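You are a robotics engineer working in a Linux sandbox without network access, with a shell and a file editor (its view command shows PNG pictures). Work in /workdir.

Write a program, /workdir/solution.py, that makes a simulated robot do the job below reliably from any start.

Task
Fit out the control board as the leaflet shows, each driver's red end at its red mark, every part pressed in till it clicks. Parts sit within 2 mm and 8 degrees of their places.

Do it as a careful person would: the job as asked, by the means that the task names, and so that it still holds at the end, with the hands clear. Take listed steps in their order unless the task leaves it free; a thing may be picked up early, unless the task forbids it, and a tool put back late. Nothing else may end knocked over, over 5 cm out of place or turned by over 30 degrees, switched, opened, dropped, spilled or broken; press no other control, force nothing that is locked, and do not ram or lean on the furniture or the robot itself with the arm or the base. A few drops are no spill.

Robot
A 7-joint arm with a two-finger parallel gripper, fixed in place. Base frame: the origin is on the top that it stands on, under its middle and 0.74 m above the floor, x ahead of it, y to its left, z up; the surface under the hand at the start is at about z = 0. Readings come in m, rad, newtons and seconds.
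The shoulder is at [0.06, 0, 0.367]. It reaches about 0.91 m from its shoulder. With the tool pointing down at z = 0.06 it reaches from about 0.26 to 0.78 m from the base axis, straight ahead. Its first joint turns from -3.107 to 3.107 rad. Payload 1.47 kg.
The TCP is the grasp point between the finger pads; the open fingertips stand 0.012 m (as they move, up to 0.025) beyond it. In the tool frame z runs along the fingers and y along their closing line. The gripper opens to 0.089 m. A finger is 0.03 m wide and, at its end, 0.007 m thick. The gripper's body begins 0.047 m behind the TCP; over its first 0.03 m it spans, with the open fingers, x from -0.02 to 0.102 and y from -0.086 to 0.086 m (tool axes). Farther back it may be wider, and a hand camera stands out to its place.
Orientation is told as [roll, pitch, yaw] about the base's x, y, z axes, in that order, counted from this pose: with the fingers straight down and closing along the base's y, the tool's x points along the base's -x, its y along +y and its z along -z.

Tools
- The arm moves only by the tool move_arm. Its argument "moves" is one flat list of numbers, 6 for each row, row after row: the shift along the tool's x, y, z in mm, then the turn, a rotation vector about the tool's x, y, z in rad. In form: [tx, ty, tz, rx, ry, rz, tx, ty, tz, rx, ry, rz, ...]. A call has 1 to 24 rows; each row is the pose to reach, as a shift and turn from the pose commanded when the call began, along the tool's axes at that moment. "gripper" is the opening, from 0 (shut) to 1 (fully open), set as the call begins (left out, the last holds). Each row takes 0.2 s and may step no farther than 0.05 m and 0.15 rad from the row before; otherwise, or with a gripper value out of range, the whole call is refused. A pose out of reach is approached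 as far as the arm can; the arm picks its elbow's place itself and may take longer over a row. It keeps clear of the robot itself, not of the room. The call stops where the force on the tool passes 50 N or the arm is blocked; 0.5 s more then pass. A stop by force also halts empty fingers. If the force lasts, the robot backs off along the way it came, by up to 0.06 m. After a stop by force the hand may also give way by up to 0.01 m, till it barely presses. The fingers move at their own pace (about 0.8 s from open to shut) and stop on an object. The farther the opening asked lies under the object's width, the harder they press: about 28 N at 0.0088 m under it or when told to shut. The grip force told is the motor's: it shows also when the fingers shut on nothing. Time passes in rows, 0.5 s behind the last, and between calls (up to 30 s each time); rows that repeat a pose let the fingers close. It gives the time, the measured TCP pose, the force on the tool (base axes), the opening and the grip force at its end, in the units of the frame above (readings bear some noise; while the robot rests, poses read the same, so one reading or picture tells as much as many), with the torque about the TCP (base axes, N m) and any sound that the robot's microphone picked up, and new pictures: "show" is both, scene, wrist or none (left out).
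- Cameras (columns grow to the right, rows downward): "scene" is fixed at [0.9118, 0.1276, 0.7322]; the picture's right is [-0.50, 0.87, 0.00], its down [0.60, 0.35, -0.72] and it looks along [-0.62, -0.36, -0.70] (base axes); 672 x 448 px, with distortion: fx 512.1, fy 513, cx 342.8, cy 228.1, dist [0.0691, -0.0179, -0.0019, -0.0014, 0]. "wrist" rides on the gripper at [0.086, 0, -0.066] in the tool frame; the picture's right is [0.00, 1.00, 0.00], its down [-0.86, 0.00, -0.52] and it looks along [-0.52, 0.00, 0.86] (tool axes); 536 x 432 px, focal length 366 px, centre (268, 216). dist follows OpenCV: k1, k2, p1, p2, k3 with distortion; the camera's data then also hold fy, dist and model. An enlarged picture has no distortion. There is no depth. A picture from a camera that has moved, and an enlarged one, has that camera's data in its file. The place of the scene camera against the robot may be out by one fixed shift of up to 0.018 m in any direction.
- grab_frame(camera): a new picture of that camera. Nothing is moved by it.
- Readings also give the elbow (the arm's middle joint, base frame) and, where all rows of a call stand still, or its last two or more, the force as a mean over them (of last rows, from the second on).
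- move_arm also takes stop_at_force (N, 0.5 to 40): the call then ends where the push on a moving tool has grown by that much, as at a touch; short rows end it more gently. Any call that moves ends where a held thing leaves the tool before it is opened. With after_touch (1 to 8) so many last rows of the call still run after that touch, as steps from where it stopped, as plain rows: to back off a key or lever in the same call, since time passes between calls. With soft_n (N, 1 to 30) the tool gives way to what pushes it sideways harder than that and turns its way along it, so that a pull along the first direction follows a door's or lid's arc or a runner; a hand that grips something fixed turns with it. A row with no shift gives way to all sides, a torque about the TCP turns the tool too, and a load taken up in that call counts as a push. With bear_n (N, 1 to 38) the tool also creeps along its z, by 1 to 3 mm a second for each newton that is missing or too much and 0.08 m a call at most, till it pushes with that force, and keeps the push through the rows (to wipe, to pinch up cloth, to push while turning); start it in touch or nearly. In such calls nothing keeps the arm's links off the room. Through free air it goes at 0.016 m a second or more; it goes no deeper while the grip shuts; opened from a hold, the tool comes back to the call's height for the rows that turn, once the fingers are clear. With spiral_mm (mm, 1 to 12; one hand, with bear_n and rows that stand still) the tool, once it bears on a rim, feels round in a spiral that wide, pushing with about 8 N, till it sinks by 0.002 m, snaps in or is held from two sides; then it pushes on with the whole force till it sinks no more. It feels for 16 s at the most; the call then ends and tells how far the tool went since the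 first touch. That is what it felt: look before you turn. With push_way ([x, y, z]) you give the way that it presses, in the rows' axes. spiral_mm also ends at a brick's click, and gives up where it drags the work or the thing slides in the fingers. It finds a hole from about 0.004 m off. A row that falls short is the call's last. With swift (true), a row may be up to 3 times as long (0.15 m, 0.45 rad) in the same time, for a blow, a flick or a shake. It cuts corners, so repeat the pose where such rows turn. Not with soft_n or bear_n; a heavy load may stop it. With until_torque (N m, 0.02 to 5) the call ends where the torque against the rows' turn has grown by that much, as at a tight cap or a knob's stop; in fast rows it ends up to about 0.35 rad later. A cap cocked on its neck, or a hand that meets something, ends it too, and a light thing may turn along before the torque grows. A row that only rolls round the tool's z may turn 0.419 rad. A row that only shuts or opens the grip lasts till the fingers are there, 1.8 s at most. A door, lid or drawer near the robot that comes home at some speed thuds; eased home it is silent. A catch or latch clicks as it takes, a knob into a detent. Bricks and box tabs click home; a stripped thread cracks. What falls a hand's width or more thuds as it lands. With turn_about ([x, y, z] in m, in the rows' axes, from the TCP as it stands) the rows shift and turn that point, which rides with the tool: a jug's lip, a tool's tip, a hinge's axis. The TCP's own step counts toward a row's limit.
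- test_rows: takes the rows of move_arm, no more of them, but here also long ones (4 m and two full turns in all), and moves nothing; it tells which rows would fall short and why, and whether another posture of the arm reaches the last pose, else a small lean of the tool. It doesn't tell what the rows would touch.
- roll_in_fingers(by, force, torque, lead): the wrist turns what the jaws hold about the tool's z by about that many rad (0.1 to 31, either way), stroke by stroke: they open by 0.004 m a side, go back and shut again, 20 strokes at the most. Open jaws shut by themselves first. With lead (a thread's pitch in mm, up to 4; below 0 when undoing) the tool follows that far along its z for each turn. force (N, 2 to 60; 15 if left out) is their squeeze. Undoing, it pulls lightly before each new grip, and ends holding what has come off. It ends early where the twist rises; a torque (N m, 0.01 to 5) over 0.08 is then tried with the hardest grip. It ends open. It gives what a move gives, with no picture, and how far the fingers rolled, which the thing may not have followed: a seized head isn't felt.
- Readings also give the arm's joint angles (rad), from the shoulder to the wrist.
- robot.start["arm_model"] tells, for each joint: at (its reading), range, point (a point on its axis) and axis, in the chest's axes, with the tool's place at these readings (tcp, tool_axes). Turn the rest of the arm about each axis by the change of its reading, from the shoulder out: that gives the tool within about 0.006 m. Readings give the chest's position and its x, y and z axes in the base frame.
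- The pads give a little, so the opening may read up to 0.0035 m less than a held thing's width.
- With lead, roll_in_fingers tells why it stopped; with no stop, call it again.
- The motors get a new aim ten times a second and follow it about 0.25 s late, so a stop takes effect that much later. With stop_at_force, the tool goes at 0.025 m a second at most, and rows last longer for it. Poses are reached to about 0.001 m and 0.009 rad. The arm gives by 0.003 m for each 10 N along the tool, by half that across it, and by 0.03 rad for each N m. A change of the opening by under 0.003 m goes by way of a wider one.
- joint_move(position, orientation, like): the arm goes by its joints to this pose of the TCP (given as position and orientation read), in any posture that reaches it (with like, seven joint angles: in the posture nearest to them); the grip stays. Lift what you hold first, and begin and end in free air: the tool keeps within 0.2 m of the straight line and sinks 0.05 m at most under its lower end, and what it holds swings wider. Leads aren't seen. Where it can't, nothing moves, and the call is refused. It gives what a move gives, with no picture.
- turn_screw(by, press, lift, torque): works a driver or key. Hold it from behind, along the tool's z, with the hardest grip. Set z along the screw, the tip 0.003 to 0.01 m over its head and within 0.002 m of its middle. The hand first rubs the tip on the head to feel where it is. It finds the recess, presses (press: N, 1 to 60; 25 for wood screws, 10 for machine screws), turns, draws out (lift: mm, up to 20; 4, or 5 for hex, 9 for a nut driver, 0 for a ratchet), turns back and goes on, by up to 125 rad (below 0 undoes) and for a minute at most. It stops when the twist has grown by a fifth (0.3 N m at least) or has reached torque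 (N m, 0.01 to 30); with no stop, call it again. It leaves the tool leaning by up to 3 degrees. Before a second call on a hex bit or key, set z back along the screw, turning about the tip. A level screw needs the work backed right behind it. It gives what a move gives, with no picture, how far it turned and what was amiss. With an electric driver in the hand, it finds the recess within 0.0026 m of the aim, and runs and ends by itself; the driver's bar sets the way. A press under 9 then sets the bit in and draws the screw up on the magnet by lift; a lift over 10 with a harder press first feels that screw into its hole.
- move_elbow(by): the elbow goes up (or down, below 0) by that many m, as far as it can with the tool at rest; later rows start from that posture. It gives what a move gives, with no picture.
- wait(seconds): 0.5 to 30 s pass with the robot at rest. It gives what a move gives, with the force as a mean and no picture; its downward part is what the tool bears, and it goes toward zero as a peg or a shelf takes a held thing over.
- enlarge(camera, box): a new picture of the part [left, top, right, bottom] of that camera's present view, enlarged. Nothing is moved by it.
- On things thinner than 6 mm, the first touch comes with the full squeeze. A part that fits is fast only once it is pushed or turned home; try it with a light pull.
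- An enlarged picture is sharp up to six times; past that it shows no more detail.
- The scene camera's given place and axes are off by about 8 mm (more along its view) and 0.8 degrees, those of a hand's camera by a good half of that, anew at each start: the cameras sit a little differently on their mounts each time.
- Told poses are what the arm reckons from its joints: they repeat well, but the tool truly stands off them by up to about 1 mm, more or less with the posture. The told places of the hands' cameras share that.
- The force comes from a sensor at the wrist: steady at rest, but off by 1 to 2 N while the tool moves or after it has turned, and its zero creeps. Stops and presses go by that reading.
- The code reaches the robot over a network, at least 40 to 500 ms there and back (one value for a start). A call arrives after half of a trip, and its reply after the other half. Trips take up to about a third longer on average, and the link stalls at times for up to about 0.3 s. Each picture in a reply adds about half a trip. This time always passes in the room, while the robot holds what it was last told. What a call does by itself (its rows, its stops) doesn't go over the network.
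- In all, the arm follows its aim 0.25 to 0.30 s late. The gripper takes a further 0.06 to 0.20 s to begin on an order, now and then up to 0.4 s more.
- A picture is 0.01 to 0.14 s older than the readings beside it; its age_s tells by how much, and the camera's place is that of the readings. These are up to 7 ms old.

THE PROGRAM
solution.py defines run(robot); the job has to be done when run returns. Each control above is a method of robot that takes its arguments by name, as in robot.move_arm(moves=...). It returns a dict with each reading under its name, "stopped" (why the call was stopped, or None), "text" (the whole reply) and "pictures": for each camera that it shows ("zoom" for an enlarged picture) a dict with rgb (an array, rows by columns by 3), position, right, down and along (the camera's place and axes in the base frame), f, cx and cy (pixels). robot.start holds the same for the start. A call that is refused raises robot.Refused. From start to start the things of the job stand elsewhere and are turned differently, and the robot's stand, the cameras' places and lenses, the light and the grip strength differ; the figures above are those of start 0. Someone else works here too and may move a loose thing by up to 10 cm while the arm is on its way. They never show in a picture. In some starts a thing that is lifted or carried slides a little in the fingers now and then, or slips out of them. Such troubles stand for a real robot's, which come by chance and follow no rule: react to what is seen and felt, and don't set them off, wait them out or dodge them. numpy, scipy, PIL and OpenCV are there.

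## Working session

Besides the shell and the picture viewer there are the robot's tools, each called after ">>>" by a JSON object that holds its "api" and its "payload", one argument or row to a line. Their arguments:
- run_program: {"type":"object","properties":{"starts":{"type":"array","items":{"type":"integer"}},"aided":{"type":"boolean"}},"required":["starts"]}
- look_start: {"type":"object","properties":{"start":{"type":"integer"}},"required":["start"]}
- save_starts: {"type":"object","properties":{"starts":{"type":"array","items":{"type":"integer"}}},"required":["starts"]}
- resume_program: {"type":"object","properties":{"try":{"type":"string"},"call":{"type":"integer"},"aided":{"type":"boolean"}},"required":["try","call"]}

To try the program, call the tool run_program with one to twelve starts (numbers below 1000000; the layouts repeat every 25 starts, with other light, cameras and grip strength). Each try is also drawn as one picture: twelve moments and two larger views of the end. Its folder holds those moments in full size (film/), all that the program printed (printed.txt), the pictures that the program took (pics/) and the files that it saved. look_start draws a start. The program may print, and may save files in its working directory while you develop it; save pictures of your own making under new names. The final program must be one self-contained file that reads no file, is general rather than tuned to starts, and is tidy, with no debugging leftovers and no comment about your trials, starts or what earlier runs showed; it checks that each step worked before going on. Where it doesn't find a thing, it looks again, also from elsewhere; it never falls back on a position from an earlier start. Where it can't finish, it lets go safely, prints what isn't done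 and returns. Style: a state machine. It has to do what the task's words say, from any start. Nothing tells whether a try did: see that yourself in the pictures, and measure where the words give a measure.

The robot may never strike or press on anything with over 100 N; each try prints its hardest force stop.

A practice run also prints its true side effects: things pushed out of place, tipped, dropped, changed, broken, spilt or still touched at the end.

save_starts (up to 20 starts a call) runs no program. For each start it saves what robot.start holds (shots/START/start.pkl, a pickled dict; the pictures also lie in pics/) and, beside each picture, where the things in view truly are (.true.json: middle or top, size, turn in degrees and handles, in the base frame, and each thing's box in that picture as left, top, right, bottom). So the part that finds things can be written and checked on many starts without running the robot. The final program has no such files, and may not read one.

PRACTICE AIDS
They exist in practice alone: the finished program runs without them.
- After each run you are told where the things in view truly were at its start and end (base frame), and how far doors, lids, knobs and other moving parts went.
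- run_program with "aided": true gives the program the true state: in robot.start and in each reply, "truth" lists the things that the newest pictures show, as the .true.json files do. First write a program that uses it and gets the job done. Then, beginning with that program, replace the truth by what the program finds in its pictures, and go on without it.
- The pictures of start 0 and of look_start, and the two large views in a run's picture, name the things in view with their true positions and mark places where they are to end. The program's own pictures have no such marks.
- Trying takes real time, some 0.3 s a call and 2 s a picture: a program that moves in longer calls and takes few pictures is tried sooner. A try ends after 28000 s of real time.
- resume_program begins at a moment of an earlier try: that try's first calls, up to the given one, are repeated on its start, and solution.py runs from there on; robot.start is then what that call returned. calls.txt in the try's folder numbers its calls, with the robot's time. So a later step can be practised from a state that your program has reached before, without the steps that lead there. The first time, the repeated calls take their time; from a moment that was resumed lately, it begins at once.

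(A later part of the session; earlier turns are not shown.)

>>> {"api": "run_program", "payload": {
  "starts": [7,6,9,0,16,5]
}}

```text
start 7: the program crashed; ended at 38 s after 20 calls; force stops 0; side effects: none; picture: runs/020_start7/film.png
truly, at the start (base frame, m): axis driver middle [0.254, 0.616, 0.02], turned -93.0 degrees; extruder driver middle [0.061, 0.531, 0.012], turned -118.0 degrees; axis driver middle [0.067, 0.401, 0.012], turned -126.0 degrees; extruder driver middle [0.444, 0.602, 0.012], turned 179.0 degrees; axis driver middle [0.5, 0.589, 0.012], turned 130.0 degrees; firmware stick middle [0.34, 0.513, 0.027], turned -90.0 degrees; narrow terminal plug middle [0.193, 0.435, 0.01], turned -133.0 degrees; wide terminal plug middle [0.439, 0.319, 0.01], turned 147.0 degrees; narrow terminal plug middle [0.227, 0.198, 0.01], turned 133.0 degrees; blade fuse middle [0.419, 0.275, 0.002], turned -167.0 degrees; bed relay middle [0.123, 0.311, 0.012], turned -92.0 degrees; blade fuse middle [0.288, 0.11, 0.002], turned 87.0 degrees; control board leaflet middle [0.572, 0.333, 0.133], turned -91.0 degrees; module rack middle [0.34, 0.095, 0.008], turned -90.0 degrees; module rack middle [0.23, 0.085, 0.008], turned -90.0 degrees; module rack middle [0.34, 0.565, 0.008], turned -90.0 degrees
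truly, at the end (base frame, m): axis driver middle [0.254, 0.616, 0.02], turned -93.0 degrees; extruder driver middle [0.061, 0.531, 0.012], turned -118.0 degrees; axis driver middle [0.067, 0.401, 0.012], turned -126.0 degrees; extruder driver middle [0.444, 0.602, 0.012], turned 179.0 degrees; axis driver middle [0.5, 0.589, 0.012], turned 130.0 degrees; firmware stick middle [0.34, 0.513, 0.027], turned -90.0 degrees; narrow terminal plug middle [0.193, 0.435, 0.01], turned -133.0 degrees; wide terminal plug middle [0.439, 0.319, 0.01], turned 147.0 degrees; narrow terminal plug middle [0.227, 0.198, 0.01], turned 133.0 degrees; blade fuse middle [0.419, 0.275, 0.002], turned -167.0 degrees; bed relay middle [0.123, 0.311, 0.012], turned -92.0 degrees; module rack middle [0.251, 0.564, 0.008], turned -93.0 degrees; module rack middle [0.34, 0.565, 0.008], turned -90.0 degrees; output pulley middle [0.25, 0.765, 0.007], turned -90.0 degrees; control board leaflet middle [0.572, 0.333, 0.133], turned -91.0 degrees; double gear middle [0.32, 0.825, 0.012], turned -90.0 degrees
Traceback (most recent call last):
  File "solution.py", line 2179, in run
    Job(robot).run()
    ~~~~~~~~~~~~~~^^
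  File "solution.py", line 1761, in run
    state = state()
  File "solution.py", line 1788, in survey
    self.sight.survey(380, lambda: False)
    ~~~~~~~~~~~~~~~~~^^^^^^^^^^^^^^^^^^^^
  File "solution.py", line 1292, in survey
    self.scan()
    ~~~~~~~~~^^
  File "solution.py", line 2201, in <lambda>
    setattr(cls, name, lambda self, *a, **k: fn(old, self, *a, **k))
                                             ~~^^^^^^^^^^^^^^^^^^^^
  File "solution.py", line 2225, in _
    r = old(self, *a, **k); w = self.world; v = _LAST["wide"]
  File "solution.py", line 1323, in scan
    kinds = [k for k in PART_KINDS if shares[k.colours[0]] > 0.25 or max(shares[c] for c in k.colours) > 0.5]
                                             ~~~~~~~~~^^^
IndexError: tuple index out of range

start 6: the program crashed; ended at 42 s after 20 calls; force stops 0; side effects: none; picture: runs/020_start6/film.png
truly, at the start (base frame, m): axis driver middle [0.491, 0.323, 0.012], turned 137.0 degrees; extruder driver middle [0.547, 0.227, 0.012], turned -14.0 degrees; axis driver middle [0.491, 0.134, 0.012], turned 106.0 degrees; extruder driver middle [0.72, 0.175, 0.012], turned 33.0 degrees; axis driver middle [0.528, 0.097, 0.012], turned 46.0 degrees; firmware stick middle [0.565, 0.149, 0.027], turned -136.0 degrees; narrow terminal plug middle [0.255, 0.08, 0.007], turned -29.0 degrees; wide terminal plug middle [0.187, -0.156, 0.01], turned -156.0 degrees; narrow terminal plug middle [0.398, -0.052, 0.01], turned -44.0 degrees; blade fuse middle [0.257, -0.325, 0.002], turned -144.0 degrees; bed relay middle [0.137, -0.28, 0.012], turned 68.0 degrees; blade fuse middle [0.175, 0.096, 0.002], turned -142.0 degrees; module rack middle [0.498, 0.244, 0.008], turned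 -135.0 degrees; module rack middle [0.602, 0.185, 0.008], turned -136.0 degrees; output pulley middle [0.647, 0.364, 0.007], turned -135.0 degrees; double gear middle [0.739, 0.357, 0.012], turned -135.0 degrees
truly, at the end (base frame, m): axis driver middle [0.491, 0.323, 0.012], turned 137.0 degrees; extruder driver middle [0.547, 0.227, 0.012], turned -14.0 degrees; axis driver middle [0.491, 0.134, 0.012], turned 106.0 degrees; extruder driver middle [0.72, 0.175, 0.012], turned 33.0 degrees; axis driver middle [0.528, 0.097, 0.012], turned 46.0 degrees; firmware stick middle [0.565, 0.149, 0.027], turned -136.0 degrees; narrow terminal plug middle [0.255, 0.08, 0.007], turned -29.0 degrees; wide terminal plug middle [0.187, -0.156, 0.01], turned -156.0 degrees; narrow terminal plug middle [0.398, -0.052, 0.01], turned -44.0 degrees; blade fuse middle [0.257, -0.325, 0.002], turned -144.0 degrees; bed relay middle [0.137, -0.28, 0.012], turned 68.0 degrees; blade fuse middle [0.175, 0.096, 0.002], turned -142.0 degrees; module rack middle [0.498, 0.244, 0.008], turned -135.0 degrees; module rack middle [0.602, 0.185, 0.008], turned -136.0 degrees; output pulley middle [0.647, 0.364, 0.007], turned -135.0 degrees; double gear middle [0.739, 0.357, 0.012], turned -135.0 degrees
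Traceback (most recent call last):
  File "solution.py", line 2179, in run
    Job(robot).run()
    ~~~~~~~~~~~~~~^^
  File "solution.py", line 1761, in run
    state = state()
  File "solution.py", line 1788, in survey
    self.sight.survey(380, lambda: False)
    ~~~~~~~~~~~~~~~~~^^^^^^^^^^^^^^^^^^^^
  File "solution.py", line 1292, in survey
    self.scan()
    ~~~~~~~~~^^
  File "solution.py", line 2201, in <lambda>
    setattr(cls, name, lambda self, *a, **k: fn(old, self, *a, **k))
                                             ~~^^^^^^^^^^^^^^^^^^^^
  File "solution.py", line 2225, in _
    r = old(self, *a, **k); w = self.world; v = _LAST["wide"]
  File "solution.py", line 1323, in scan
    kinds = [k for k in PART_KINDS if shares[k.colours[0]] > 0.25 or max(shares[c] for c in k.colours) > 0.5]
                                             ~~~~~~~~~^^^
IndexError: tuple index out of range

start 9: the program crashed; ended at 43 s after 20 calls; force stops 0; side effects: none; picture: runs/020_start9/film.png
truly, at the start (base frame, m): axis driver middle [0.605, 0.372, 0.012], turned -149.0 degrees; extruder driver middle [0.513, 0.185, 0.012], turned 19.0 degrees; axis driver middle [0.435, 0.246, 0.01], turned -28.0 degrees; extruder driver middle [0.652, 0.265, 0.012], turned -162.0 degrees; axis driver middle [0.625, 0.14, 0.012], turned -157.0 degrees; firmware stick middle [0.642, 0.029, 0.027], turned -137.0 degrees; narrow terminal plug middle [0.364, -0.061, 0.008], turned -60.0 degrees; wide terminal plug middle [0.426, -0.098, 0.01], turned 116.0 degrees; blade fuse middle [0.534, 0.112, 0.002], turned -3.0 degrees; bed relay middle [0.227, -0.283, 0.012], turned -55.0 degrees; blade fuse middle [0.42, -0.161, 0.002], turned -42.0 degrees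; module rack middle [0.496, 0.314, 0.008], turned -103.0 degrees
truly, at the end (base frame, m): axis driver middle [0.605, 0.372, 0.012], turned -149.0 degrees; extruder driver middle [0.513, 0.185, 0.012], turned 19.0 degrees; axis driver middle [0.435, 0.246, 0.01], turned -28.0 degrees; extruder driver middle [0.652, 0.265, 0.012], turned -162.0 degrees; axis driver middle [0.625, 0.14, 0.012], turned -157.0 degrees; firmware stick middle [0.642, 0.029, 0.027], turned -137.0 degrees; narrow terminal plug middle [0.364, -0.061, 0.008], turned -60.0 degrees; wide terminal plug middle [0.426, -0.098, 0.01], turned 116.0 degrees; blade fuse middle [0.534, 0.112, 0.002], turned -3.0 degrees; blade fuse middle [0.42, -0.161, 0.002], turned -42.0 degrees; module rack middle [0.496, 0.314, 0.008], turned -103.0 degrees; module rack middle [0.68, 0.065, 0.008], turned -137.0 degrees; output pulley middle [0.718, 0.364, 0.007], turned -135.0 degrees; control board leaflet middle [0.649, -0.159, 0.133], turned -135.0 degrees; double gear middle [0.81, 0.357, 0.012], turned -135.0 degrees; output gear middle [0.757, 0.438, 0.016], turned -135.0 degrees
Traceback (most recent call last):
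  File "solution.py", line 2179, in run
    Job(robot).run()
    ~~~~~~~~~~~~~~^^
  File "solution.py", line 1761, in run
    state = state()
  File "solution.py", line 1788, in survey
    self.sight.survey(380, lambda: False)
    ~~~~~~~~~~~~~~~~~^^^^^^^^^^^^^^^^^^^^
  File "solution.py", line 1292, in survey
    self.scan()
    ~~~~~~~~~^^
  File "solution.py", line 2201, in <lambda>
    setattr(cls, name, lambda self, *a, **k: fn(old, self, *a, **k))
                                             ~~^^^^^^^^^^^^^^^^^^^^
  File "solution.py", line 2225, in _
    r = old(self, *a, **k); w = self.world; v = _LAST["wide"]
  File "solution.py", line 1323, in scan
    kinds = [k for k in PART_KINDS if shares[k.colours[0]] > 0.25 or max(shares[c] for c in k.colours) > 0.5]
                                             ~~~~~~~~~^^^
IndexError: tuple index out of range

start 0: the program crashed; ended at 32 s after 20 calls; force stops 0; side effects: none; picture: runs/020_start0/film.png
truly, at the start (base frame, m): axis driver middle [0.606, -0.075, 0.02], turned -150.0 degrees; extruder driver middle [0.475, -0.245, 0.012], turned -141.0 degrees; axis driver middle [0.434, -0.238, 0.007], turned -180.0 degrees; extruder driver middle [0.643, -0.296, 0.012], turned 54.0 degrees; axis driver middle [0.421, -0.397, 0.012], turned -165.0 degrees; firmware stick middle [0.482, -0.343, 0.027], turned 178.0 degrees; narrow terminal plug middle [0.149, -0.411, 0.01], turned -42.0 degrees; wide terminal plug middle [-0.013, -0.175, 0.01], turned -4.0 degrees; narrow terminal plug middle [-0.044, -0.357, 0.01], turned 16.0 degrees; blade fuse middle [0.195, -0.423, 0.002], turned 57.0 degrees; bed relay middle [0.151, -0.068, 0.012], turned -105.0 degrees; blade fuse middle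 [0.295, -0.416, 0.002], turned 15.0 degrees; module rack middle [0.085, -0.23, 0.008], turned 180.0 degrees; module rack middle [0.095, -0.34, 0.008], turned 180.0 degrees; control board leaflet middle [0.267, -0.561, 0.133], turned -179.0 degrees; module rack middle [0.534, -0.345, 0.008], turned 178.0 degrees
truly, at the end (base frame, m): axis driver middle [0.606, -0.075, 0.02], turned -150.0 degrees; extruder driver middle [0.475, -0.245, 0.012], turned -141.0 degrees; axis driver middle [0.434, -0.238, 0.007], turned -180.0 degrees; extruder driver middle [0.643, -0.296, 0.012], turned 54.0 degrees; axis driver middle [0.421, -0.397, 0.012], turned -165.0 degrees; firmware stick middle [0.482, -0.343, 0.027], turned 178.0 degrees; narrow terminal plug middle [0.149, -0.411, 0.01], turned -42.0 degrees; wide terminal plug middle [-0.013, -0.175, 0.01], turned -4.0 degrees; narrow terminal plug middle [-0.044, -0.357, 0.01], turned 16.0 degrees; bed relay middle [0.151, -0.068, 0.012], turned -105.0 degrees; blade fuse middle [0.295, -0.416, 0.002], turned 15.0 degrees; module rack middle [0.534, -0.345, 0.008], turned 178.0 degrees; module rack middle [0.561, -0.101, 0.008], turned -150.0 degrees; output pulley middle [0.765, -0.25, 0.007], turned 180.0 degrees; control board leaflet middle [0.267, -0.561, 0.133], turned -179.0 degrees; double gear middle [0.825, -0.32, 0.012], turned 180.0 degrees
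Traceback (most recent call last):
  File "solution.py", line 2179, in run
    Job(robot).run()
    ~~~~~~~~~~~~~~^^
  File "solution.py", line 1761, in run
    state = state()
  File "solution.py", line 1788, in survey
    self.sight.survey(380, lambda: False)
    ~~~~~~~~~~~~~~~~~^^^^^^^^^^^^^^^^^^^^
  File "solution.py", line 1292, in survey
    self.scan()
    ~~~~~~~~~^^
  File "solution.py", line 2201, in <lambda>
    setattr(cls, name, lambda self, *a, **k: fn(old, self, *a, **k))
                                             ~~^^^^^^^^^^^^^^^^^^^^
  File "solution.py", line 2225, in _
    r = old(self, *a, **k); w = self.world; v = _LAST["wide"]
  File "solution.py", line 1323, in scan
    kinds = [k for k in PART_KINDS if shares[k.colours[0]] > 0.25 or max(shares[c] for c in k.colours) > 0.5]
                                             ~~~~~~~~~^^^
IndexError: tuple index out of range

start 16: the program crashed; ended at 43 s after 21 calls; force stops 0; side effects: none; picture: runs/020_start16/film.png
truly, at the start (base frame, m): axis driver middle [0.451, 0.163, 0.02], turned -136.0 degrees; extruder driver middle [0.385, 0.173, 0.01], turned -133.0 degrees; axis driver middle [0.369, 0.024, 0.007], turned -47.0 degrees; extruder driver middle [0.6, -0.057, 0.012], turned -161.0 degrees; axis driver middle [0.426, -0.021, 0.012], turned 23.0 degrees; firmware stick middle [0.455, 0.045, 0.027], turned -131.0 degrees; narrow terminal plug middle [0.016, -0.435, 0.01], turned 111.0 degrees; wide terminal plug middle [0.141, -0.14, 0.01], turned -41.0 degrees; narrow terminal plug middle [0.336, -0.142, 0.01], turned 72.0 degrees; bed relay middle [0.043, -0.362, 0.012], turned -122.0 degrees; blade fuse middle [0.41, -0.188, 0.002], turned 42.0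 degrees; control board leaflet middle [0.454, -0.332, 0.133], turned -137.0 degrees; module rack middle [0.166, -0.315, 0.008], turned -135.0 degrees
truly, at the end (base frame, m): axis driver middle [0.451, 0.163, 0.02], turned -136.0 degrees; extruder driver middle [0.385, 0.173, 0.01], turned -133.0 degrees; axis driver middle [0.369, 0.024, 0.007], turned -47.0 degrees; extruder driver middle [0.6, -0.057, 0.012], turned -161.0 degrees; axis driver middle [0.426, -0.021, 0.012], turned 23.0 degrees; firmware stick middle [0.455, 0.045, 0.027], turned -131.0 degrees; narrow terminal plug middle [0.016, -0.435, 0.01], turned 111.0 degrees; wide terminal plug middle [0.141, -0.14, 0.01], turned -41.0 degrees; narrow terminal plug middle [0.336, -0.142, 0.01], turned 72.0 degrees; bed relay middle [0.043, -0.362, 0.012], turned -122.0 degrees; blade fuse middle [0.41, -0.188, 0.002], turned 42.0 degrees; module rack middle [0.489, 0.084, 0.008], turned -131.0 degrees; module rack middle [0.414, 0.127, 0.008], turned -136.0 degrees; output pulley middle [0.576, 0.223, 0.007], turned -135.0 degrees; hand wheel middle [0.721, 0.135, 0.016], turned -95.0 degrees
Traceback (most recent call last):
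  File "solution.py", line 2179, in run
    Job(robot).run()
    ~~~~~~~~~~~~~~^^
  File "solution.py", line 1761, in run
    state = state()
  File "solution.py", line 1788, in survey
    self.sight.survey(380, lambda: False)
    ~~~~~~~~~~~~~~~~~^^^^^^^^^^^^^^^^^^^^
  File "solution.py", line 1292, in survey
    self.scan()
    ~~~~~~~~~^^
  File "solution.py", line 2201, in <lambda>
    setattr(cls, name, lambda self, *a, **k: fn(old, self, *a, **k))
                                             ~~^^^^^^^^^^^^^^^^^^^^
  File "solution.py", line 2225, in _
    r = old(self, *a, **k); w = self.world; v = _LAST["wide"]
  File "solution.py", line 1323, in scan
    kinds = [k for k in PART_KINDS if shares[k.colours[0]] > 0.25 or max(shares[c] for c in k.colours) > 0.5]
                                             ~~~~~~~~~^^^
IndexError: tuple index out of range

start 5: the program crashed; ended at 30 s after 20 calls; force stops 0; side effects: none; picture: runs/020_start5/film.png
truly, at the start (base frame, m): axis driver middle [0.23, -0.128, 0.012], turned 88.0 degrees; extruder driver middle [0.124, -0.196, 0.012], turned 95.0 degrees; axis driver middle [0.204, -0.313, 0.013], turned -113.0 degrees; extruder driver middle [0.412, -0.221, 0.012], turned -89.0 degrees; axis driver middle [0.37, -0.255, 0.012], turned 179.0 degrees; firmware stick middle [0.29, -0.287, 0.027], turned -90.0 degrees; narrow terminal plug middle [0.06, -0.568, 0.01], turned -137.0 degrees; wide terminal plug middle [0.231, -0.77, 0.01], turned 49.0 degrees; narrow terminal plug middle [0.148, -0.505, 0.01], turned 117.0 degrees; blade fuse middle [0.004, -0.57, 0.002], turned 161.0 degrees; bed relay middle [0.24, -0.655, 0.012], turned -61.0 degrees; blade fuse middle [0.105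, -0.447, 0.002], turned -130.0 degrees; module rack middle [0.18, -0.225, 0.008], turned -90.0 degrees; module rack middle [0.18, -0.715, 0.008], turned -90.0 degrees; module rack middle [0.29, -0.235, 0.008], turned -90.0 degrees
truly, at the end (base frame, m): axis driver middle [0.23, -0.128, 0.012], turned 88.0 degrees; extruder driver middle [0.124, -0.196, 0.012], turned 95.0 degrees; axis driver middle [0.204, -0.313, 0.013], turned -113.0 degrees; axis driver middle [0.37, -0.255, 0.012], turned 179.0 degrees; firmware stick middle [0.29, -0.287, 0.027], turned -90.0 degrees; narrow terminal plug middle [0.06, -0.568, 0.01], turned -137.0 degrees; wide terminal plug middle [0.231, -0.77, 0.01], turned 49.0 degrees; narrow terminal plug middle [0.148, -0.505, 0.01], turned 117.0 degrees; blade fuse middle [0.004, -0.57, 0.002], turned 161.0 degrees; bed relay middle [0.24, -0.655, 0.012], turned -61.0 degrees; blade fuse middle [0.105, -0.447, 0.002], turned -130.0 degrees; module rack middle [0.18, -0.225, 0.008], turned -90.0 degrees; module rack middle [0.29, -0.235, 0.008], turned -90.0 degrees; module rack middle [0.18, -0.715, 0.008], turned -90.0 degrees
Traceback (most recent call last):
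  File "solution.py", line 2179, in run
    Job(robot).run()
    ~~~~~~~~~~~~~~^^
  File "solution.py", line 1761, in run
    state = state()
  File "solution.py", line 1788, in survey
    self.sight.survey(380, lambda: False)
    ~~~~~~~~~~~~~~~~~^^^^^^^^^^^^^^^^^^^^
  File "solution.py", line 1292, in survey
    self.scan()
    ~~~~~~~~~^^
  File "solution.py", line 2201, in <lambda>
    setattr(cls, name, lambda self, *a, **k: fn(old, self, *a, **k))
                                             ~~^^^^^^^^^^^^^^^^^^^^
  File "solution.py", line 2225, in _
    r = old(self, *a, **k); w = self.world; v = _LAST["wide"]
  File "solution.py", line 1323, in scan
    kinds = [k for k in PART_KINDS if shares[k.colours[0]] > 0.25 or max(shares[c] for c in k.colours) > 0.5]
                                             ~~~~~~~~~^^^
IndexError: tuple index out of range
```

```bash
cd /workdir; grep -n "COLOURED\|\"purple\"\|LOOK_TABLE" src/*.py; wc -l src/*.py; ls runs | tail -20
```

```text
src/20_models.py:16:    "purple": (288, 40, 0.18, 9, 0.06, 9),
src/20_models.py:27:LOOK_TABLE = np.array(list(LOOKS.values()), np.float32)
src/20_models.py:28:COLOURED = LOOK_TABLE[:, 1] < 30
src/20_models.py:40:        self.colours = tuple(m for m in dict.fromkeys(self.shape.material) if COLOURED[m])
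src/20_models.py:117:    boxes = [box("purple", 17.85, 8.8, (0, 33.8), 1.86), box("metal", 12.0, 4.5, (-10.0, 0))]
src/30_vision.py:12:    hue, spread, s0, s1, v0, v1 = np.moveaxis(LOOK_TABLE[material], -1, 0)
src/30_vision.py:14:    s = s + COLOURED[material] * np.clip(v - 0.85, 0, 0.17)   # glare washes colours out
src/30_vision.py:236:            if COLOURED[material]:
src/60_sight.py:8:    ("blue", "gold yellow orange", "red", "green", "purple"), ("blue teal", "yellow red", "red", "green", "blue")))
   196 src/10_geometry.py
   240 src/20_models.py
   356 src/30_vision.py
   159 src/40_arm.py
   116 src/50_world.py
   373 src/60_sight.py
   286 src/70_plan.py
   453 src/80_job.py
  2179 total
012_start1
013_start1
014_start1
015_start1
016_start1
017_start1
017_start15
018_start11
018_start3
018_start8
019_start11
019_start12
019_start21
019_start8
020_start0
020_start16
020_start5
020_start6
020_start7
020_start9
```

```bash
cd /workdir; cat src/10_geometry.py src/20_models.py
```

```text
import copy
import functools
import itertools
import math
import re

import cv2
import numpy as np
from scipy.optimize import least_squares
from scipy.spatial import ConvexHull
from scipy.spatial.transform import Rotation

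# ----------------------------------------------------------------------------
# Geometry. Lengths are in mm, angles in rad, poses are 4 x 4 matrices.
# ----------------------------------------------------------------------------

EX, EY, EZ = np.eye(3)
DEG = math.pi / 180


def pose(rotation=None, position=(0, 0, 0)):
    T = np.eye(4)
    if rotation is not None:
        T[:3, :3] = rotation
    T[:3, 3] = position
    return T


def inverse(T):
    return pose(T[:3, :3].T, -T[:3, :3].T @ T[:3, 3])


def apply(T, points):
    return np.asarray(points, float) @ T[:3, :3].T + T[:3, 3]


def turn(vector):
    return cv2.Rodrigues(np.asarray(vector, float))[0]


def rotvec(R):
    return Rotation.from_matrix(R).as_rotvec()


def unit(v):
    return v / np.maximum(np.linalg.norm(v, axis=-1, keepdims=True), 1e-12)


def wrap(angle):
    return (angle + math.pi) % (2 * math.pi) - math.pi


def shifted(T, shift):
    return pose(T[:3, :3], T[:3, 3] + shift)


def nudged(T, twist):
    """T shifted by twist[:3] and turned about its own origin by twist[3:]."""
    return pose(turn(twist[3:]) @ T[:3, :3], T[:3, 3] + twist[:3])


def difference(A, B):
    """The twist that takes B to A."""
    return np.r_[A[:3, 3] - B[:3, 3], rotvec(A[:3, :3] @ B[:3, :3].T)]


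def flat_pose(x, y, yaw, z=0.0):
    return pose(turn(EZ * yaw), (x, y, z))


def aligning(a, b):
    """The least turn that takes the direction a to b."""
    axis = np.cross(a, b)
    if np.linalg.norm(axis) < 1e-6:
        axis = 1e-6 * np.cross(a, np.eye(3)[np.abs(a).argmin()])
    return turn(unit(axis) * math.acos(np.clip(a @ b, -1, 1)))


def heading(v):
    return math.atan2(v[1], v[0])


def box(material, x, y, z, bevel=0.0):
    """A box by its extents; a single number stands for a size about zero."""
    spans = [(-s / 2, s / 2) if np.isscalar(s) else s for s in (x, y, z)]
    return material, [s[0] for s in spans], [s[1] for s in spans], bevel


def span(middle, size):
    return middle - size / 2, middle + size / 2


CORNERS = np.array(list(itertools.product((0, 1), repeat=3)))


class Shape:
    """A rigid thing made of coloured boxes, with points sampled on their edges."""

    def __init__(self, boxes, spacing=1.0):
        self.boxes = boxes
        self.material = np.array([MATERIALS.index(b[0]) for b in boxes])
        self.lo = np.array([b[1] for b in boxes], float)
        self.hi = np.array([b[2] for b in boxes], float)
        self.bevel = np.array([b[3] for b in boxes], float)
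        self.corners = self.lo[:, None] + CORNERS * (self.hi - self.lo)[:, None]
        self.low, self.high = self.lo.min(0), self.hi.max(0)
        self.middle = (self.low + self.high) / 2
        self.radius = np.linalg.norm(self.high - self.low) / 2
        rows = []
        for k, axis, s, t in itertools.product(range(len(boxes)), range(3), (0, 1), (0, 1)):
            length = self.hi[k, axis] - self.lo[k, axis]
            usable = length - 2 * self.bevel[k] - 0.5
            if usable < 0.1:
                continue
            count = max(1, round(usable / spacing))
            for share in 0.5 + ((np.arange(count) + 0.5) / count - 0.5) * usable / length:
                rows.append((k, axis, s, t, share))
        self.edge_rows = rows = np.array(rows)
        self.edge_box, axis = rows[:, 0].astype(int), rows[:, 1].astype(int)
        self.along = np.eye(3)[axis]
        first, second = np.eye(3)[(axis + 1) % 3], np.eye(3)[(axis + 2) % 3]
        self.side1, self.side2 = first * (2 * rows[:, 2:3] - 1), second * (2 * rows[:, 3:4] - 1)
        self.share = first * rows[:, 2:3] + second * rows[:, 3:4] + self.along * rows[:, 4:5]
        self.edge = self.lo[self.edge_box] + self.share * (self.hi - self.lo)[self.edge_box]

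    def cast(self, origin, rays, shrink=0.0):
        """For each ray: where it first meets a box (in ray lengths), the box, the face's axis."""
        inv = (1 / np.where(np.abs(rays) < 1e-9, 1e-9, rays)).astype(np.float32)
        inset = np.minimum(shrink, 0.45 * (self.hi - self.lo))
        lo, hi = (self.lo + inset - origin).astype(np.float32), (self.hi - inset - origin).astype(np.float32)
        enter, leave = [], None
        for axis in range(3):
            a, b = inv[:, axis, None] * lo[:, axis], inv[:, axis, None] * hi[:, axis]
            enter.append(np.minimum(a, b))
            leave = np.maximum(a, b) if leave is None else np.minimum(leave, np.maximum(a, b))
        depth = np.maximum(np.maximum(enter[0], enter[1]), enter[2])
        depth[(depth > leave) | (leave < 0)] = np.inf
        hit, index = depth.argmin(1), np.arange(len(rays))
        return depth[index, hit], hit, np.argmax([e[index, hit] for e in enter], axis=0)


class Solid:
    """Oriented boxes for keeping things apart. Each box wants a berth of its own."""

    def __init__(self, middle, axes, half, berth):
        self.middle, self.axes, self.half, self.berth = middle, axes, half, berth

    @classmethod
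    def of(cls, boxes, berth=0.0):
        lo, hi = (np.array([b[k] for b in boxes], float) for k in (1, 2))
        return cls((lo + hi) / 2, np.tile(np.eye(3), (len(lo), 1, 1)), (hi - lo) / 2, berth + np.zeros(len(lo)))

    @classmethod
    def joined(cls, solids):
        return cls(*(np.concatenate(x) for x in zip(*((s.middle, s.axes, s.half, s.berth) for s in solids))))

    def at(self, T):
        return Solid(apply(T, self.middle), T[:3, :3] @ self.axes, self.half, self.berth)

    def with_berth(self, berth):
        return Solid(self.middle, self.axes, self.half, np.full(len(self.half), float(berth)))

    def near(self, point, reach):
        chosen = self.distances(point) < reach
        return Solid(self.middle[chosen], self.axes[chosen], self.half[chosen], self.berth[chosen])

    def distances(self, points):
        """From each point to each box, less the box's berth."""
        local = points @ self.axes.transpose(1, 0, 2).reshape(3, 3 * len(self.half))
        local = local.reshape(*points.shape[:-1], len(self.half), 3) - np.einsum("ni,nij->nj", self.middle, self.axes)
        return np.linalg.norm(np.maximum(np.abs(local) - self.half, 0), axis=-1) - self.berth

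    def clearance(self, poses, other, enough=3.0):
        """For each of the poses: the room that is left between this solid, put there, and the other."""
        middle = self.middle @ poses[:, :3, :3].transpose(0, 2, 1) + poses[:, None, :3, 3]
        reach = np.linalg.norm(self.half, axis=1) + self.berth + enough
        k, a, b = np.nonzero(other.distances(middle) < reach[:, None])
        gaps = box_gaps(middle[k, a], poses[k, :3, :3] @ self.axes[a], self.half[a],
                        other.middle[b], other.axes[b], other.half[b]) - self.berth[a] - other.berth[b]
        room = np.full(len(poses), enough)
        np.minimum.at(room, k, gaps)
        return room


def box_gaps(middle_a, axes_a, half_a, middle_b, axes_b, half_b):
    """The widest gap along any separating axis, for pairs of boxes; below 0 where they overlap."""
    R = axes_a.transpose(0, 2, 1) @ axes_b
    t, size = np.einsum("nij,ni->nj", axes_a, middle_b - middle_a), np.abs(R)
    faces_a = np.abs(t) - half_a - np.einsum("njk,nk->nj", size, half_b)
    faces_b = np.abs(np.einsum("nj,njk->nk", t, R)) - half_b - np.einsum("nj,njk->nk", half_a, size)
    i, j = [1, 2, 0], [2, 0, 1]
    edges = (np.abs(t[:, j, None] * R[:, i] - t[:, i, None] * R[:, j])
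             - half_a[:, i, None] * size[:, j] - half_a[:, j, None] * size[:, i]
             - half_b[:, None, i] * size[:, :, j] - half_b[:, None, j] * size[:, :, i])
    edges = np.where(size < 0.999, edges / np.sqrt(np.maximum(1 - R ** 2, 1e-6)), -np.inf)
    return np.maximum(np.maximum(faces_a, faces_b).max(1), edges.max((1, 2)))

# ----------------------------------------------------------------------------
# The things: their looks and measures.
# ----------------------------------------------------------------------------

# Hue and its tolerance (degrees), range of saturation, range of brightness,
# all after the picture has been balanced on the table top.
LOOKS = {
    "none": (0, 400, 9, 9, 9, 9),
    "blue": (220, 19, 0.36, 9, 0.02, 9),
    "gold": (38, 18, 0.52, 9, 0.08, 9),
    "red": (2, 14, 0.45, 9, 0.10, 9),
    "yellow": (47, 11, 0.47, 9, 0.10, 9),
    "green": (122, 23, 0.34, 9, 0.10, 9),
    "orange": (24, 12, 0.50, 9, 0.12, 9),
    "purple": (288, 40, 0.18, 9, 0.06, 9),
    "teal": (193, 13, 0.40, 9, 0.06, 9),
    "pcb": (125, 45, 0.24, 9, -9, 0.50),
    "white": (0, 400, -9, 0.25, 0.58, 9),
    "black": (0, 400, -9, 0.32, -9, 0.30),
    "metal": (0, 400, -9, 0.45, -9, 9),
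    "grey": (0, 400, -9, 0.24, 0.12, 9),
    "paper": (0, 400, -9, 0.35, 0.30, 9),
    "hole": (0, 400, -9, 9, -9, 0.10),
}
MATERIALS = list(LOOKS)
LOOK_TABLE = np.array(list(LOOKS.values()), np.float32)
COLOURED = LOOK_TABLE[:, 1] < 30
GREENEST = np.array([0.07 if m in ("white", "grey", "paper") else 9 for m in LOOKS], np.float32)   # the table has 0.14
TABLE_COLOUR = np.array([0.47, 0.50, 0.41], np.float32)
FILM = 0.02   # the thickness given to prints and labels


class Kind:
    """A sort of thing: what it looks like, and the room that it takes."""

    def __init__(self, name, boxes, solid=None, berth=0.8, spacing=1.0):
        self.name, self.shape = name, Shape(boxes, spacing)
        self.solid = Solid.of(solid or [b for b in boxes if min(np.subtract(b[2], b[1])) > 2 * FILM], berth)
        self.colours = tuple(m for m in dict.fromkeys(self.shape.material) if COLOURED[m])


class PartKind(Kind):
    """A part for the board. Its frame lies in the face that meets the socket, z up.

    handles: (number of a box of the solid, axis along which the fingers close, cost of using it).
    """

    def __init__(self, name, boxes, solid, handles, symmetric=False, outline=None):
        super().__init__(name, boxes, solid, spacing=0.7)
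        self.outline = Shape(outline or boxes, 1.2)   # its looks without the details that repeat
        self.handles, self.symmetric = handles, symmetric
        self.perches = []   # poses in which it may lie over the corner of a rack, x pointing out
        self.points = self.shape.corners.reshape(-1, 3)
        self.foot = -self.shape.low[2]   # how far it reaches into its socket
        body = pose(position=self.solid.middle[0])   # the twins are the half turns that leave its body as it is
        self.twins = [body @ pose(turn(axis * math.pi)) @ inverse(body) for axis in (0 * EX, EX, EY, EZ)]
        volumes = np.prod(self.shape.hi - self.shape.lo, axis=1)
        self.centroid = np.average((self.shape.lo + self.shape.hi) / 2, axis=0, weights=volumes)
        self.rests = []   # (pose on a level top, angle by which it may be tipped), upright first
        for down in sorted(np.unique(ConvexHull(self.points).equations[:, :3].round(3), axis=0), key=lambda n: n[2]):
            R = aligning(unit(down), -EZ)
            points, centroid = self.points @ R.T, R @ self.centroid
            floor = points[:, 2].min()
            outline = cv2.convexHull(points[points[:, 2] < floor + 0.1, :2].astype(np.float32))
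            margin = cv2.pointPolygonTest(outline, tuple(centroid[:2]), True)
            if margin > 0.3 and all(R[2] @ other[2, :3] < 0.997 for other, _ in self.rests):
                self.rests.append((pose(R, (*-centroid[:2], -floor)), math.atan2(margin, centroid[2] - floor)))

    def lowest(self, T):
        return apply(T, self.points)[:, 2].min()


def driver(name, sink, pcb):
    block = box(sink, 11.0, (-8.6, 5.35), (4.1, 17.0))
    base = [box(pcb, 15.25, (-10.2, 6.6), (2.45, 4.1), 0.15), box("red", 15.25, (6.6, 10.2), (2.45, 4.1), 0.15)]
    base += [box("black", span(x, 2.5), 20.4, (0, 2.45), 0.15) for x in (-6.35, 6.35)]
    fins = [box(sink, 11.0, (-8.6, 5.35), (4.1, 6.25))]
    fins += [box(sink, 11.0, span(-1.63 + (k - 2.5) * 2.6, 1.06), (6.25, 17.0), 0.1) for k in range(6)]
    pins = [box("gold", span(x, 0.72), span((k - 3.5) * 2.54, 0.72), (-6.1, 0)) for x in (-6.35, 6.35) for k in range(8)]
    solid = [block, box(pcb, 15.2, 20.3, (0, 4.1)), box("gold", 13.4, 18.5, (-6.1, 0))]
    handles = [(0, 0, 0.0), (0, 1, 0.1), (1, 0, 0.5), (1, 1, 0.5)]
    return PartKind(name, fins + base + pins, solid, handles, outline=[block] + base)


def fuse(name, colour):
    boxes = [box(colour, 19.0, 4.05, (0, 10.3), 0.48), box(colour, 19.08, 5.29, (10.3, 12.3), 0.48),
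             box("metal", span(-4.64, 5.24), 0.7, (-6.5, 0)), box("metal", span(4.64, 5.24), 0.7, (-6.5, 0))]
    solid = [box(colour, 19.0, 4.6, (0, 12.3)), box("metal", 14.5, 0.7, (-6.5, 0))]
    kind = PartKind(name, boxes, solid, [(0, 0, 0.0), (0, 1, 0.0)], symmetric=True)
    for flat, _ in sorted(kind.rests, key=lambda rest: rest[1])[-2:]:
        flat = flat_pose(0, 0, -heading(flat[:3, 2])) @ flat
        kind.perches.append(shifted(flat, -EX * apply(flat, (0, 0, 11.8))[0]))
    return kind


def plug(name, poles):
    half = 1.5 + 2.54 * poles
    boxes = [box("green", 2 * half, (-8.0, 7.06), (0, 12.1), 0.55),
             box("green", (1.04 - half, half - 3.8), 5.92, (-7.9, 0), 0.3),
             box("green", (half - 1.68, half - 0.19), (0.9, 3.1), (-7.9, 0), 0.3)]
    solid = list(boxes)
    for x in (np.arange(poles) - (poles - 1) / 2) * 5.08:
        boxes.append(box("black", span(x, 3.3), span(1.24, 4.5), (12.1, 12.1 + FILM)))
        boxes.append(box("metal", span(x, 3.35), (-8.0 - FILM, -8.0), span(7.05, 3.48)))
    return PartKind(name, boxes, solid, [(0, 0, 0.0), (0, 1, 0.0)])


def relay():
    solid = [box("orange", 29.05, 13.1, (0, 17.3), 1.0), box("metal", span(-10.0, 0.8), 6.5, (-6.1, 0)),
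             box("metal", span(7.0, 6.5), 0.8, (-6.1, 0))]
    mark = box("black", span(9.58, 4.74), 8.9, (17.3, 17.3 + FILM))
    return PartKind("relay", solid + [mark], solid, [(0, 1, 0.0), (0, 0, 0.2)])


def stick():
    boxes = [box("purple", 17.85, 8.8, (0, 33.8), 1.86), box("metal", 12.0, 4.5, (-10.0, 0))]
    return PartKind("stick", boxes, boxes, [(0, 1, 0.0), (0, 0, 0.2)], symmetric=True)


AXIS_DRIVER, EXTRUDER_DRIVER = driver("axis driver", "blue", "white"), driver("extruder driver", "gold", "black")
RED_FUSE, YELLOW_FUSE = fuse("red fuse", "red"), fuse("yellow fuse", "yellow")
NARROW_PLUG, WIDE_PLUG = plug("narrow plug", 2), plug("wide plug", 4)
RELAY, STICK = relay(), stick()
PART_KINDS = (AXIS_DRIVER, EXTRUDER_DRIVER, RED_FUSE, YELLOW_FUSE, NARROW_PLUG, WIDE_PLUG, RELAY, STICK)

# The board's frame lies on the table under its middle: x from socket X to E1, y toward the red marks.
PCB_TOP = 11.15


class Socket:
    """A place on the board: the part that it takes, and the pose that the part has in it."""

    def __init__(self, name, kind, x, y, size, material, holes):
        self.name, self.kind, top = name, kind, PCB_TOP + size[2]
        self.seat = pose(position=(x, y, top))
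        self.boxes = [box(material, span(x, size[0]), span(y, size[1]), (PCB_TOP, top))]
        self.boxes += [box("hole", span(x + dx, wide), span(y + dy, deep), (top, top + FILM))
                       for dx, dy, wide, deep in holes]


def driver_socket(name, kind, x):
    return Socket(name, kind, x, 27, (18.07, 23.25, 8.36), "black", [(dx, 0, 2.35, 19.8) for dx in (-6.35, 6.35)])


def fuse_socket(name, kind, x):
    return Socket(name, kind, x, -6, (22.07, 9.09, 9.86), "black", [(0, 0, 16.0, 2.27)])


def plug_socket(name, kind, x):
    half = kind.shape.high[0]
    return Socket(name, kind, x, -36, (2 * half + 4.27, 11.1, 10.93), "green",
                  [(-1.41, 0, 2 * half - 3.29, 7.38), (half - 0.91, 2.0, 2.9, 3.85)])


# In the order of the leaflet's steps.
SOCKETS = (
    driver_socket("X", AXIS_DRIVER, -58), driver_socket("Y", AXIS_DRIVER, -29), driver_socket("Z", AXIS_DRIVER, 0),
    driver_socket("E0", EXTRUDER_DRIVER, 29), driver_socket("E1", EXTRUDER_DRIVER, 58),
    fuse_socket("20 A", YELLOW_FUSE, -24), fuse_socket("10 A", RED_FUSE, -58),
    plug_socket("HOT END", NARROW_PLUG, -16), plug_socket("FAN", NARROW_PLUG, 17),
    plug_socket("24 V IN", WIDE_PLUG, -55),
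    Socket("RELAY", RELAY, 55, -35, (31.05, 15.07, 7.92), "black", [(-10, 0, 2.3, 8.4), (7, 0, 8.4, 2.3)]),
    Socket("USB", STICK, 58, -10, (16.06, 8.9, 12.9), "metal", [(0, 0, 13.5, 6.0)]),
)


def board():
    def label(colour, x, y):
        return box(colour, span(x, 18.1), y, (PCB_TOP, PCB_TOP + FILM))

    rim = (0.3, PCB_TOP + 1.65)
    boxes = [box("pcb", 162, 106, (0.3, PCB_TOP)), box("black", span(16, 14), span(-6, 14), (0.3, PCB_TOP + 1.35))]
    boxes += [b for socket in SOCKETS for b in socket.boxes]
    for k, x in enumerate(range(-58, 59, 29)):
        boxes += [label("blue" if k < 3 else "yellow", x, (7.37, 14.48)),
                  box("red", span(x, 18.0), (38.68, 44.56), (PCB_TOP, PCB_TOP + 2.7))]
    boxes += [label("red", -58, (-18.57, -11.46)), label("yellow", -24, (-18.57, -11.46))]
    for side in (-1, 1):
        boxes += [box("teal", 171.9, span(side * 55.48, 4.95), rim, 0.5), box("teal", span(side * 83.47, 4.95), 106, rim, 0.5),
                  box("teal", span(side * 97, 22), 23.85, (0.3, 4.65), 0.5)]
    solid = [b for b in boxes if min(np.subtract(b[2], b[1])) > 2 * FILM]
    solid += [box("metal", span(x, 7), span(48.5, 7), (0, PCB_TOP + 11)) for x in (-43.5, -14.5, 14.5, 43.5)]
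    solid += [box("metal", span(x, 11), 11, (0, 8)) for x in (-99, 99)]
    solid += [box("metal", span(x, 6), span(y, 6), (0, PCB_TOP + 2.5)) for x in (-75, 75) for y in (-47, 47)]
    solid += [box("metal", span(32, 10), span(-5.9, 5), (0, PCB_TOP + 4))]
    return Kind("board", boxes, solid, spacing=1.5)


BOARD = board()
TABLE = Solid.of([box("none", 4000, 4000, (-100, 0))], 0.3)
RACK_TOP = 15.0
RACK = Kind("rack", [box("grey", 160, 38, (0, RACK_TOP))], spacing=2.0)

# The leaflet's frame lies in the middle of its foot, z up its face, which leans back.
LEAFLET_LEAN = pose(turn(-EX * 26.8 * DEG))
LEAFLET = Kind("leaflet", [box("paper", 420, (0, 1), (0, 297))], [box("paper", 420, (0, 170), (0, 297))],
               berth=5.0, spacing=6.0)

# What tells a thing from above: a material, its height, the likeness granted to what cannot be seen,
# and rectangles (weight, x, y) that add up.
FOOTPRINTS = {
    BOARD: ("teal", PCB_TOP, 0.0, [(-0.3, 200, 144), (1.3, 174, 118), (-1.15, 158, 102), (0.6, (86, 108), 24),
                                   (0.6, (-108, -86), 24)]),
    RACK: ("grey", RACK_TOP, 0.5, [(-0.6, 180, 58), (1.6, 160, 38)]),
    LEAFLET: ("paper", 0.0, 0.5, [(-0.7, 480, 40), (1.7, 420, (0, 20))]),
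}

# In the base frame: the robot's own plate, foot, column and pole.
STAND = Kind("stand", [box("black", 274, (-130, 210), (67, 101)), box("grey", 220, 110, (0, 67)),
                       box("grey", 184, 184, (0, 67)), box("grey", 110, 220, (0, 67)),
                       box("white", span(60, 104), 104, (101, 330)), box("white", (-50, 10), 70, (101, 170)),
                       box("black", span(-80, 60), span(150, 60), (0, 1200))], berth=3.0, spacing=50.0)

# In the board's frame: the part of the bench that belongs to this job. The arm stays inside FENCE.
WORK_AREA = np.array([[-430, -300], [520, 300]])
FENCE = Kind("fence", [box("none", 3000, (390, 500), (0, 1500)), box("none", (610, 700), 3000, (0, 1500)),
                       box("none", (-1500, -545), (180, 400), (0, 285)), box("none", (-1500, -520), 3000, (0, 70))],
             spacing=1e3)


def fingertip(opening):
    """How far the fingertips stand beyond the TCP; they swing on an arc."""
    return 25.2 - 55 + math.sqrt(55 ** 2 - min(opening / 2 - 8.5, 36) ** 2)


@functools.lru_cache(maxsize=None)
def hand(opening, sweep=0):
    """The gripper with its camera, in the tool's frame, and the room that it takes to open by sweep more."""
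    inner, tip = opening / 2, fingertip(opening)
    fingers, berths = [], []
    for side in (-1, 1):
        for x, outer, z, berth in ((30, 6, (-38, 0), 0.0), (17, 15, (-45, -6), 0.0), (26, 24, (-72, -38), 1.0),
                                   (14, 52, (-95, -53), 1.5)):
            fingers.append(box("black", x, sorted((side * inner, side * (inner + outer + sweep / 2))), np.add(z, tip)))
            berths.append(berth)
    body = [box("white", 50, 102, (-80, -46)), box("white", 76, 104, (-200, -80)), box("black", (-57, -30), 35, (-115, -75)),
            box("black", (70, 92), 28, (-84, -52)), box("black", (90, 103), 28, (-84, -59)),
            box("black", (30, 80), 14, (-128, -70))]
    return Kind("hand", fingers, fingers + body, berth=np.r_[berths, [2.5] * len(body)], spacing=100.0)
```

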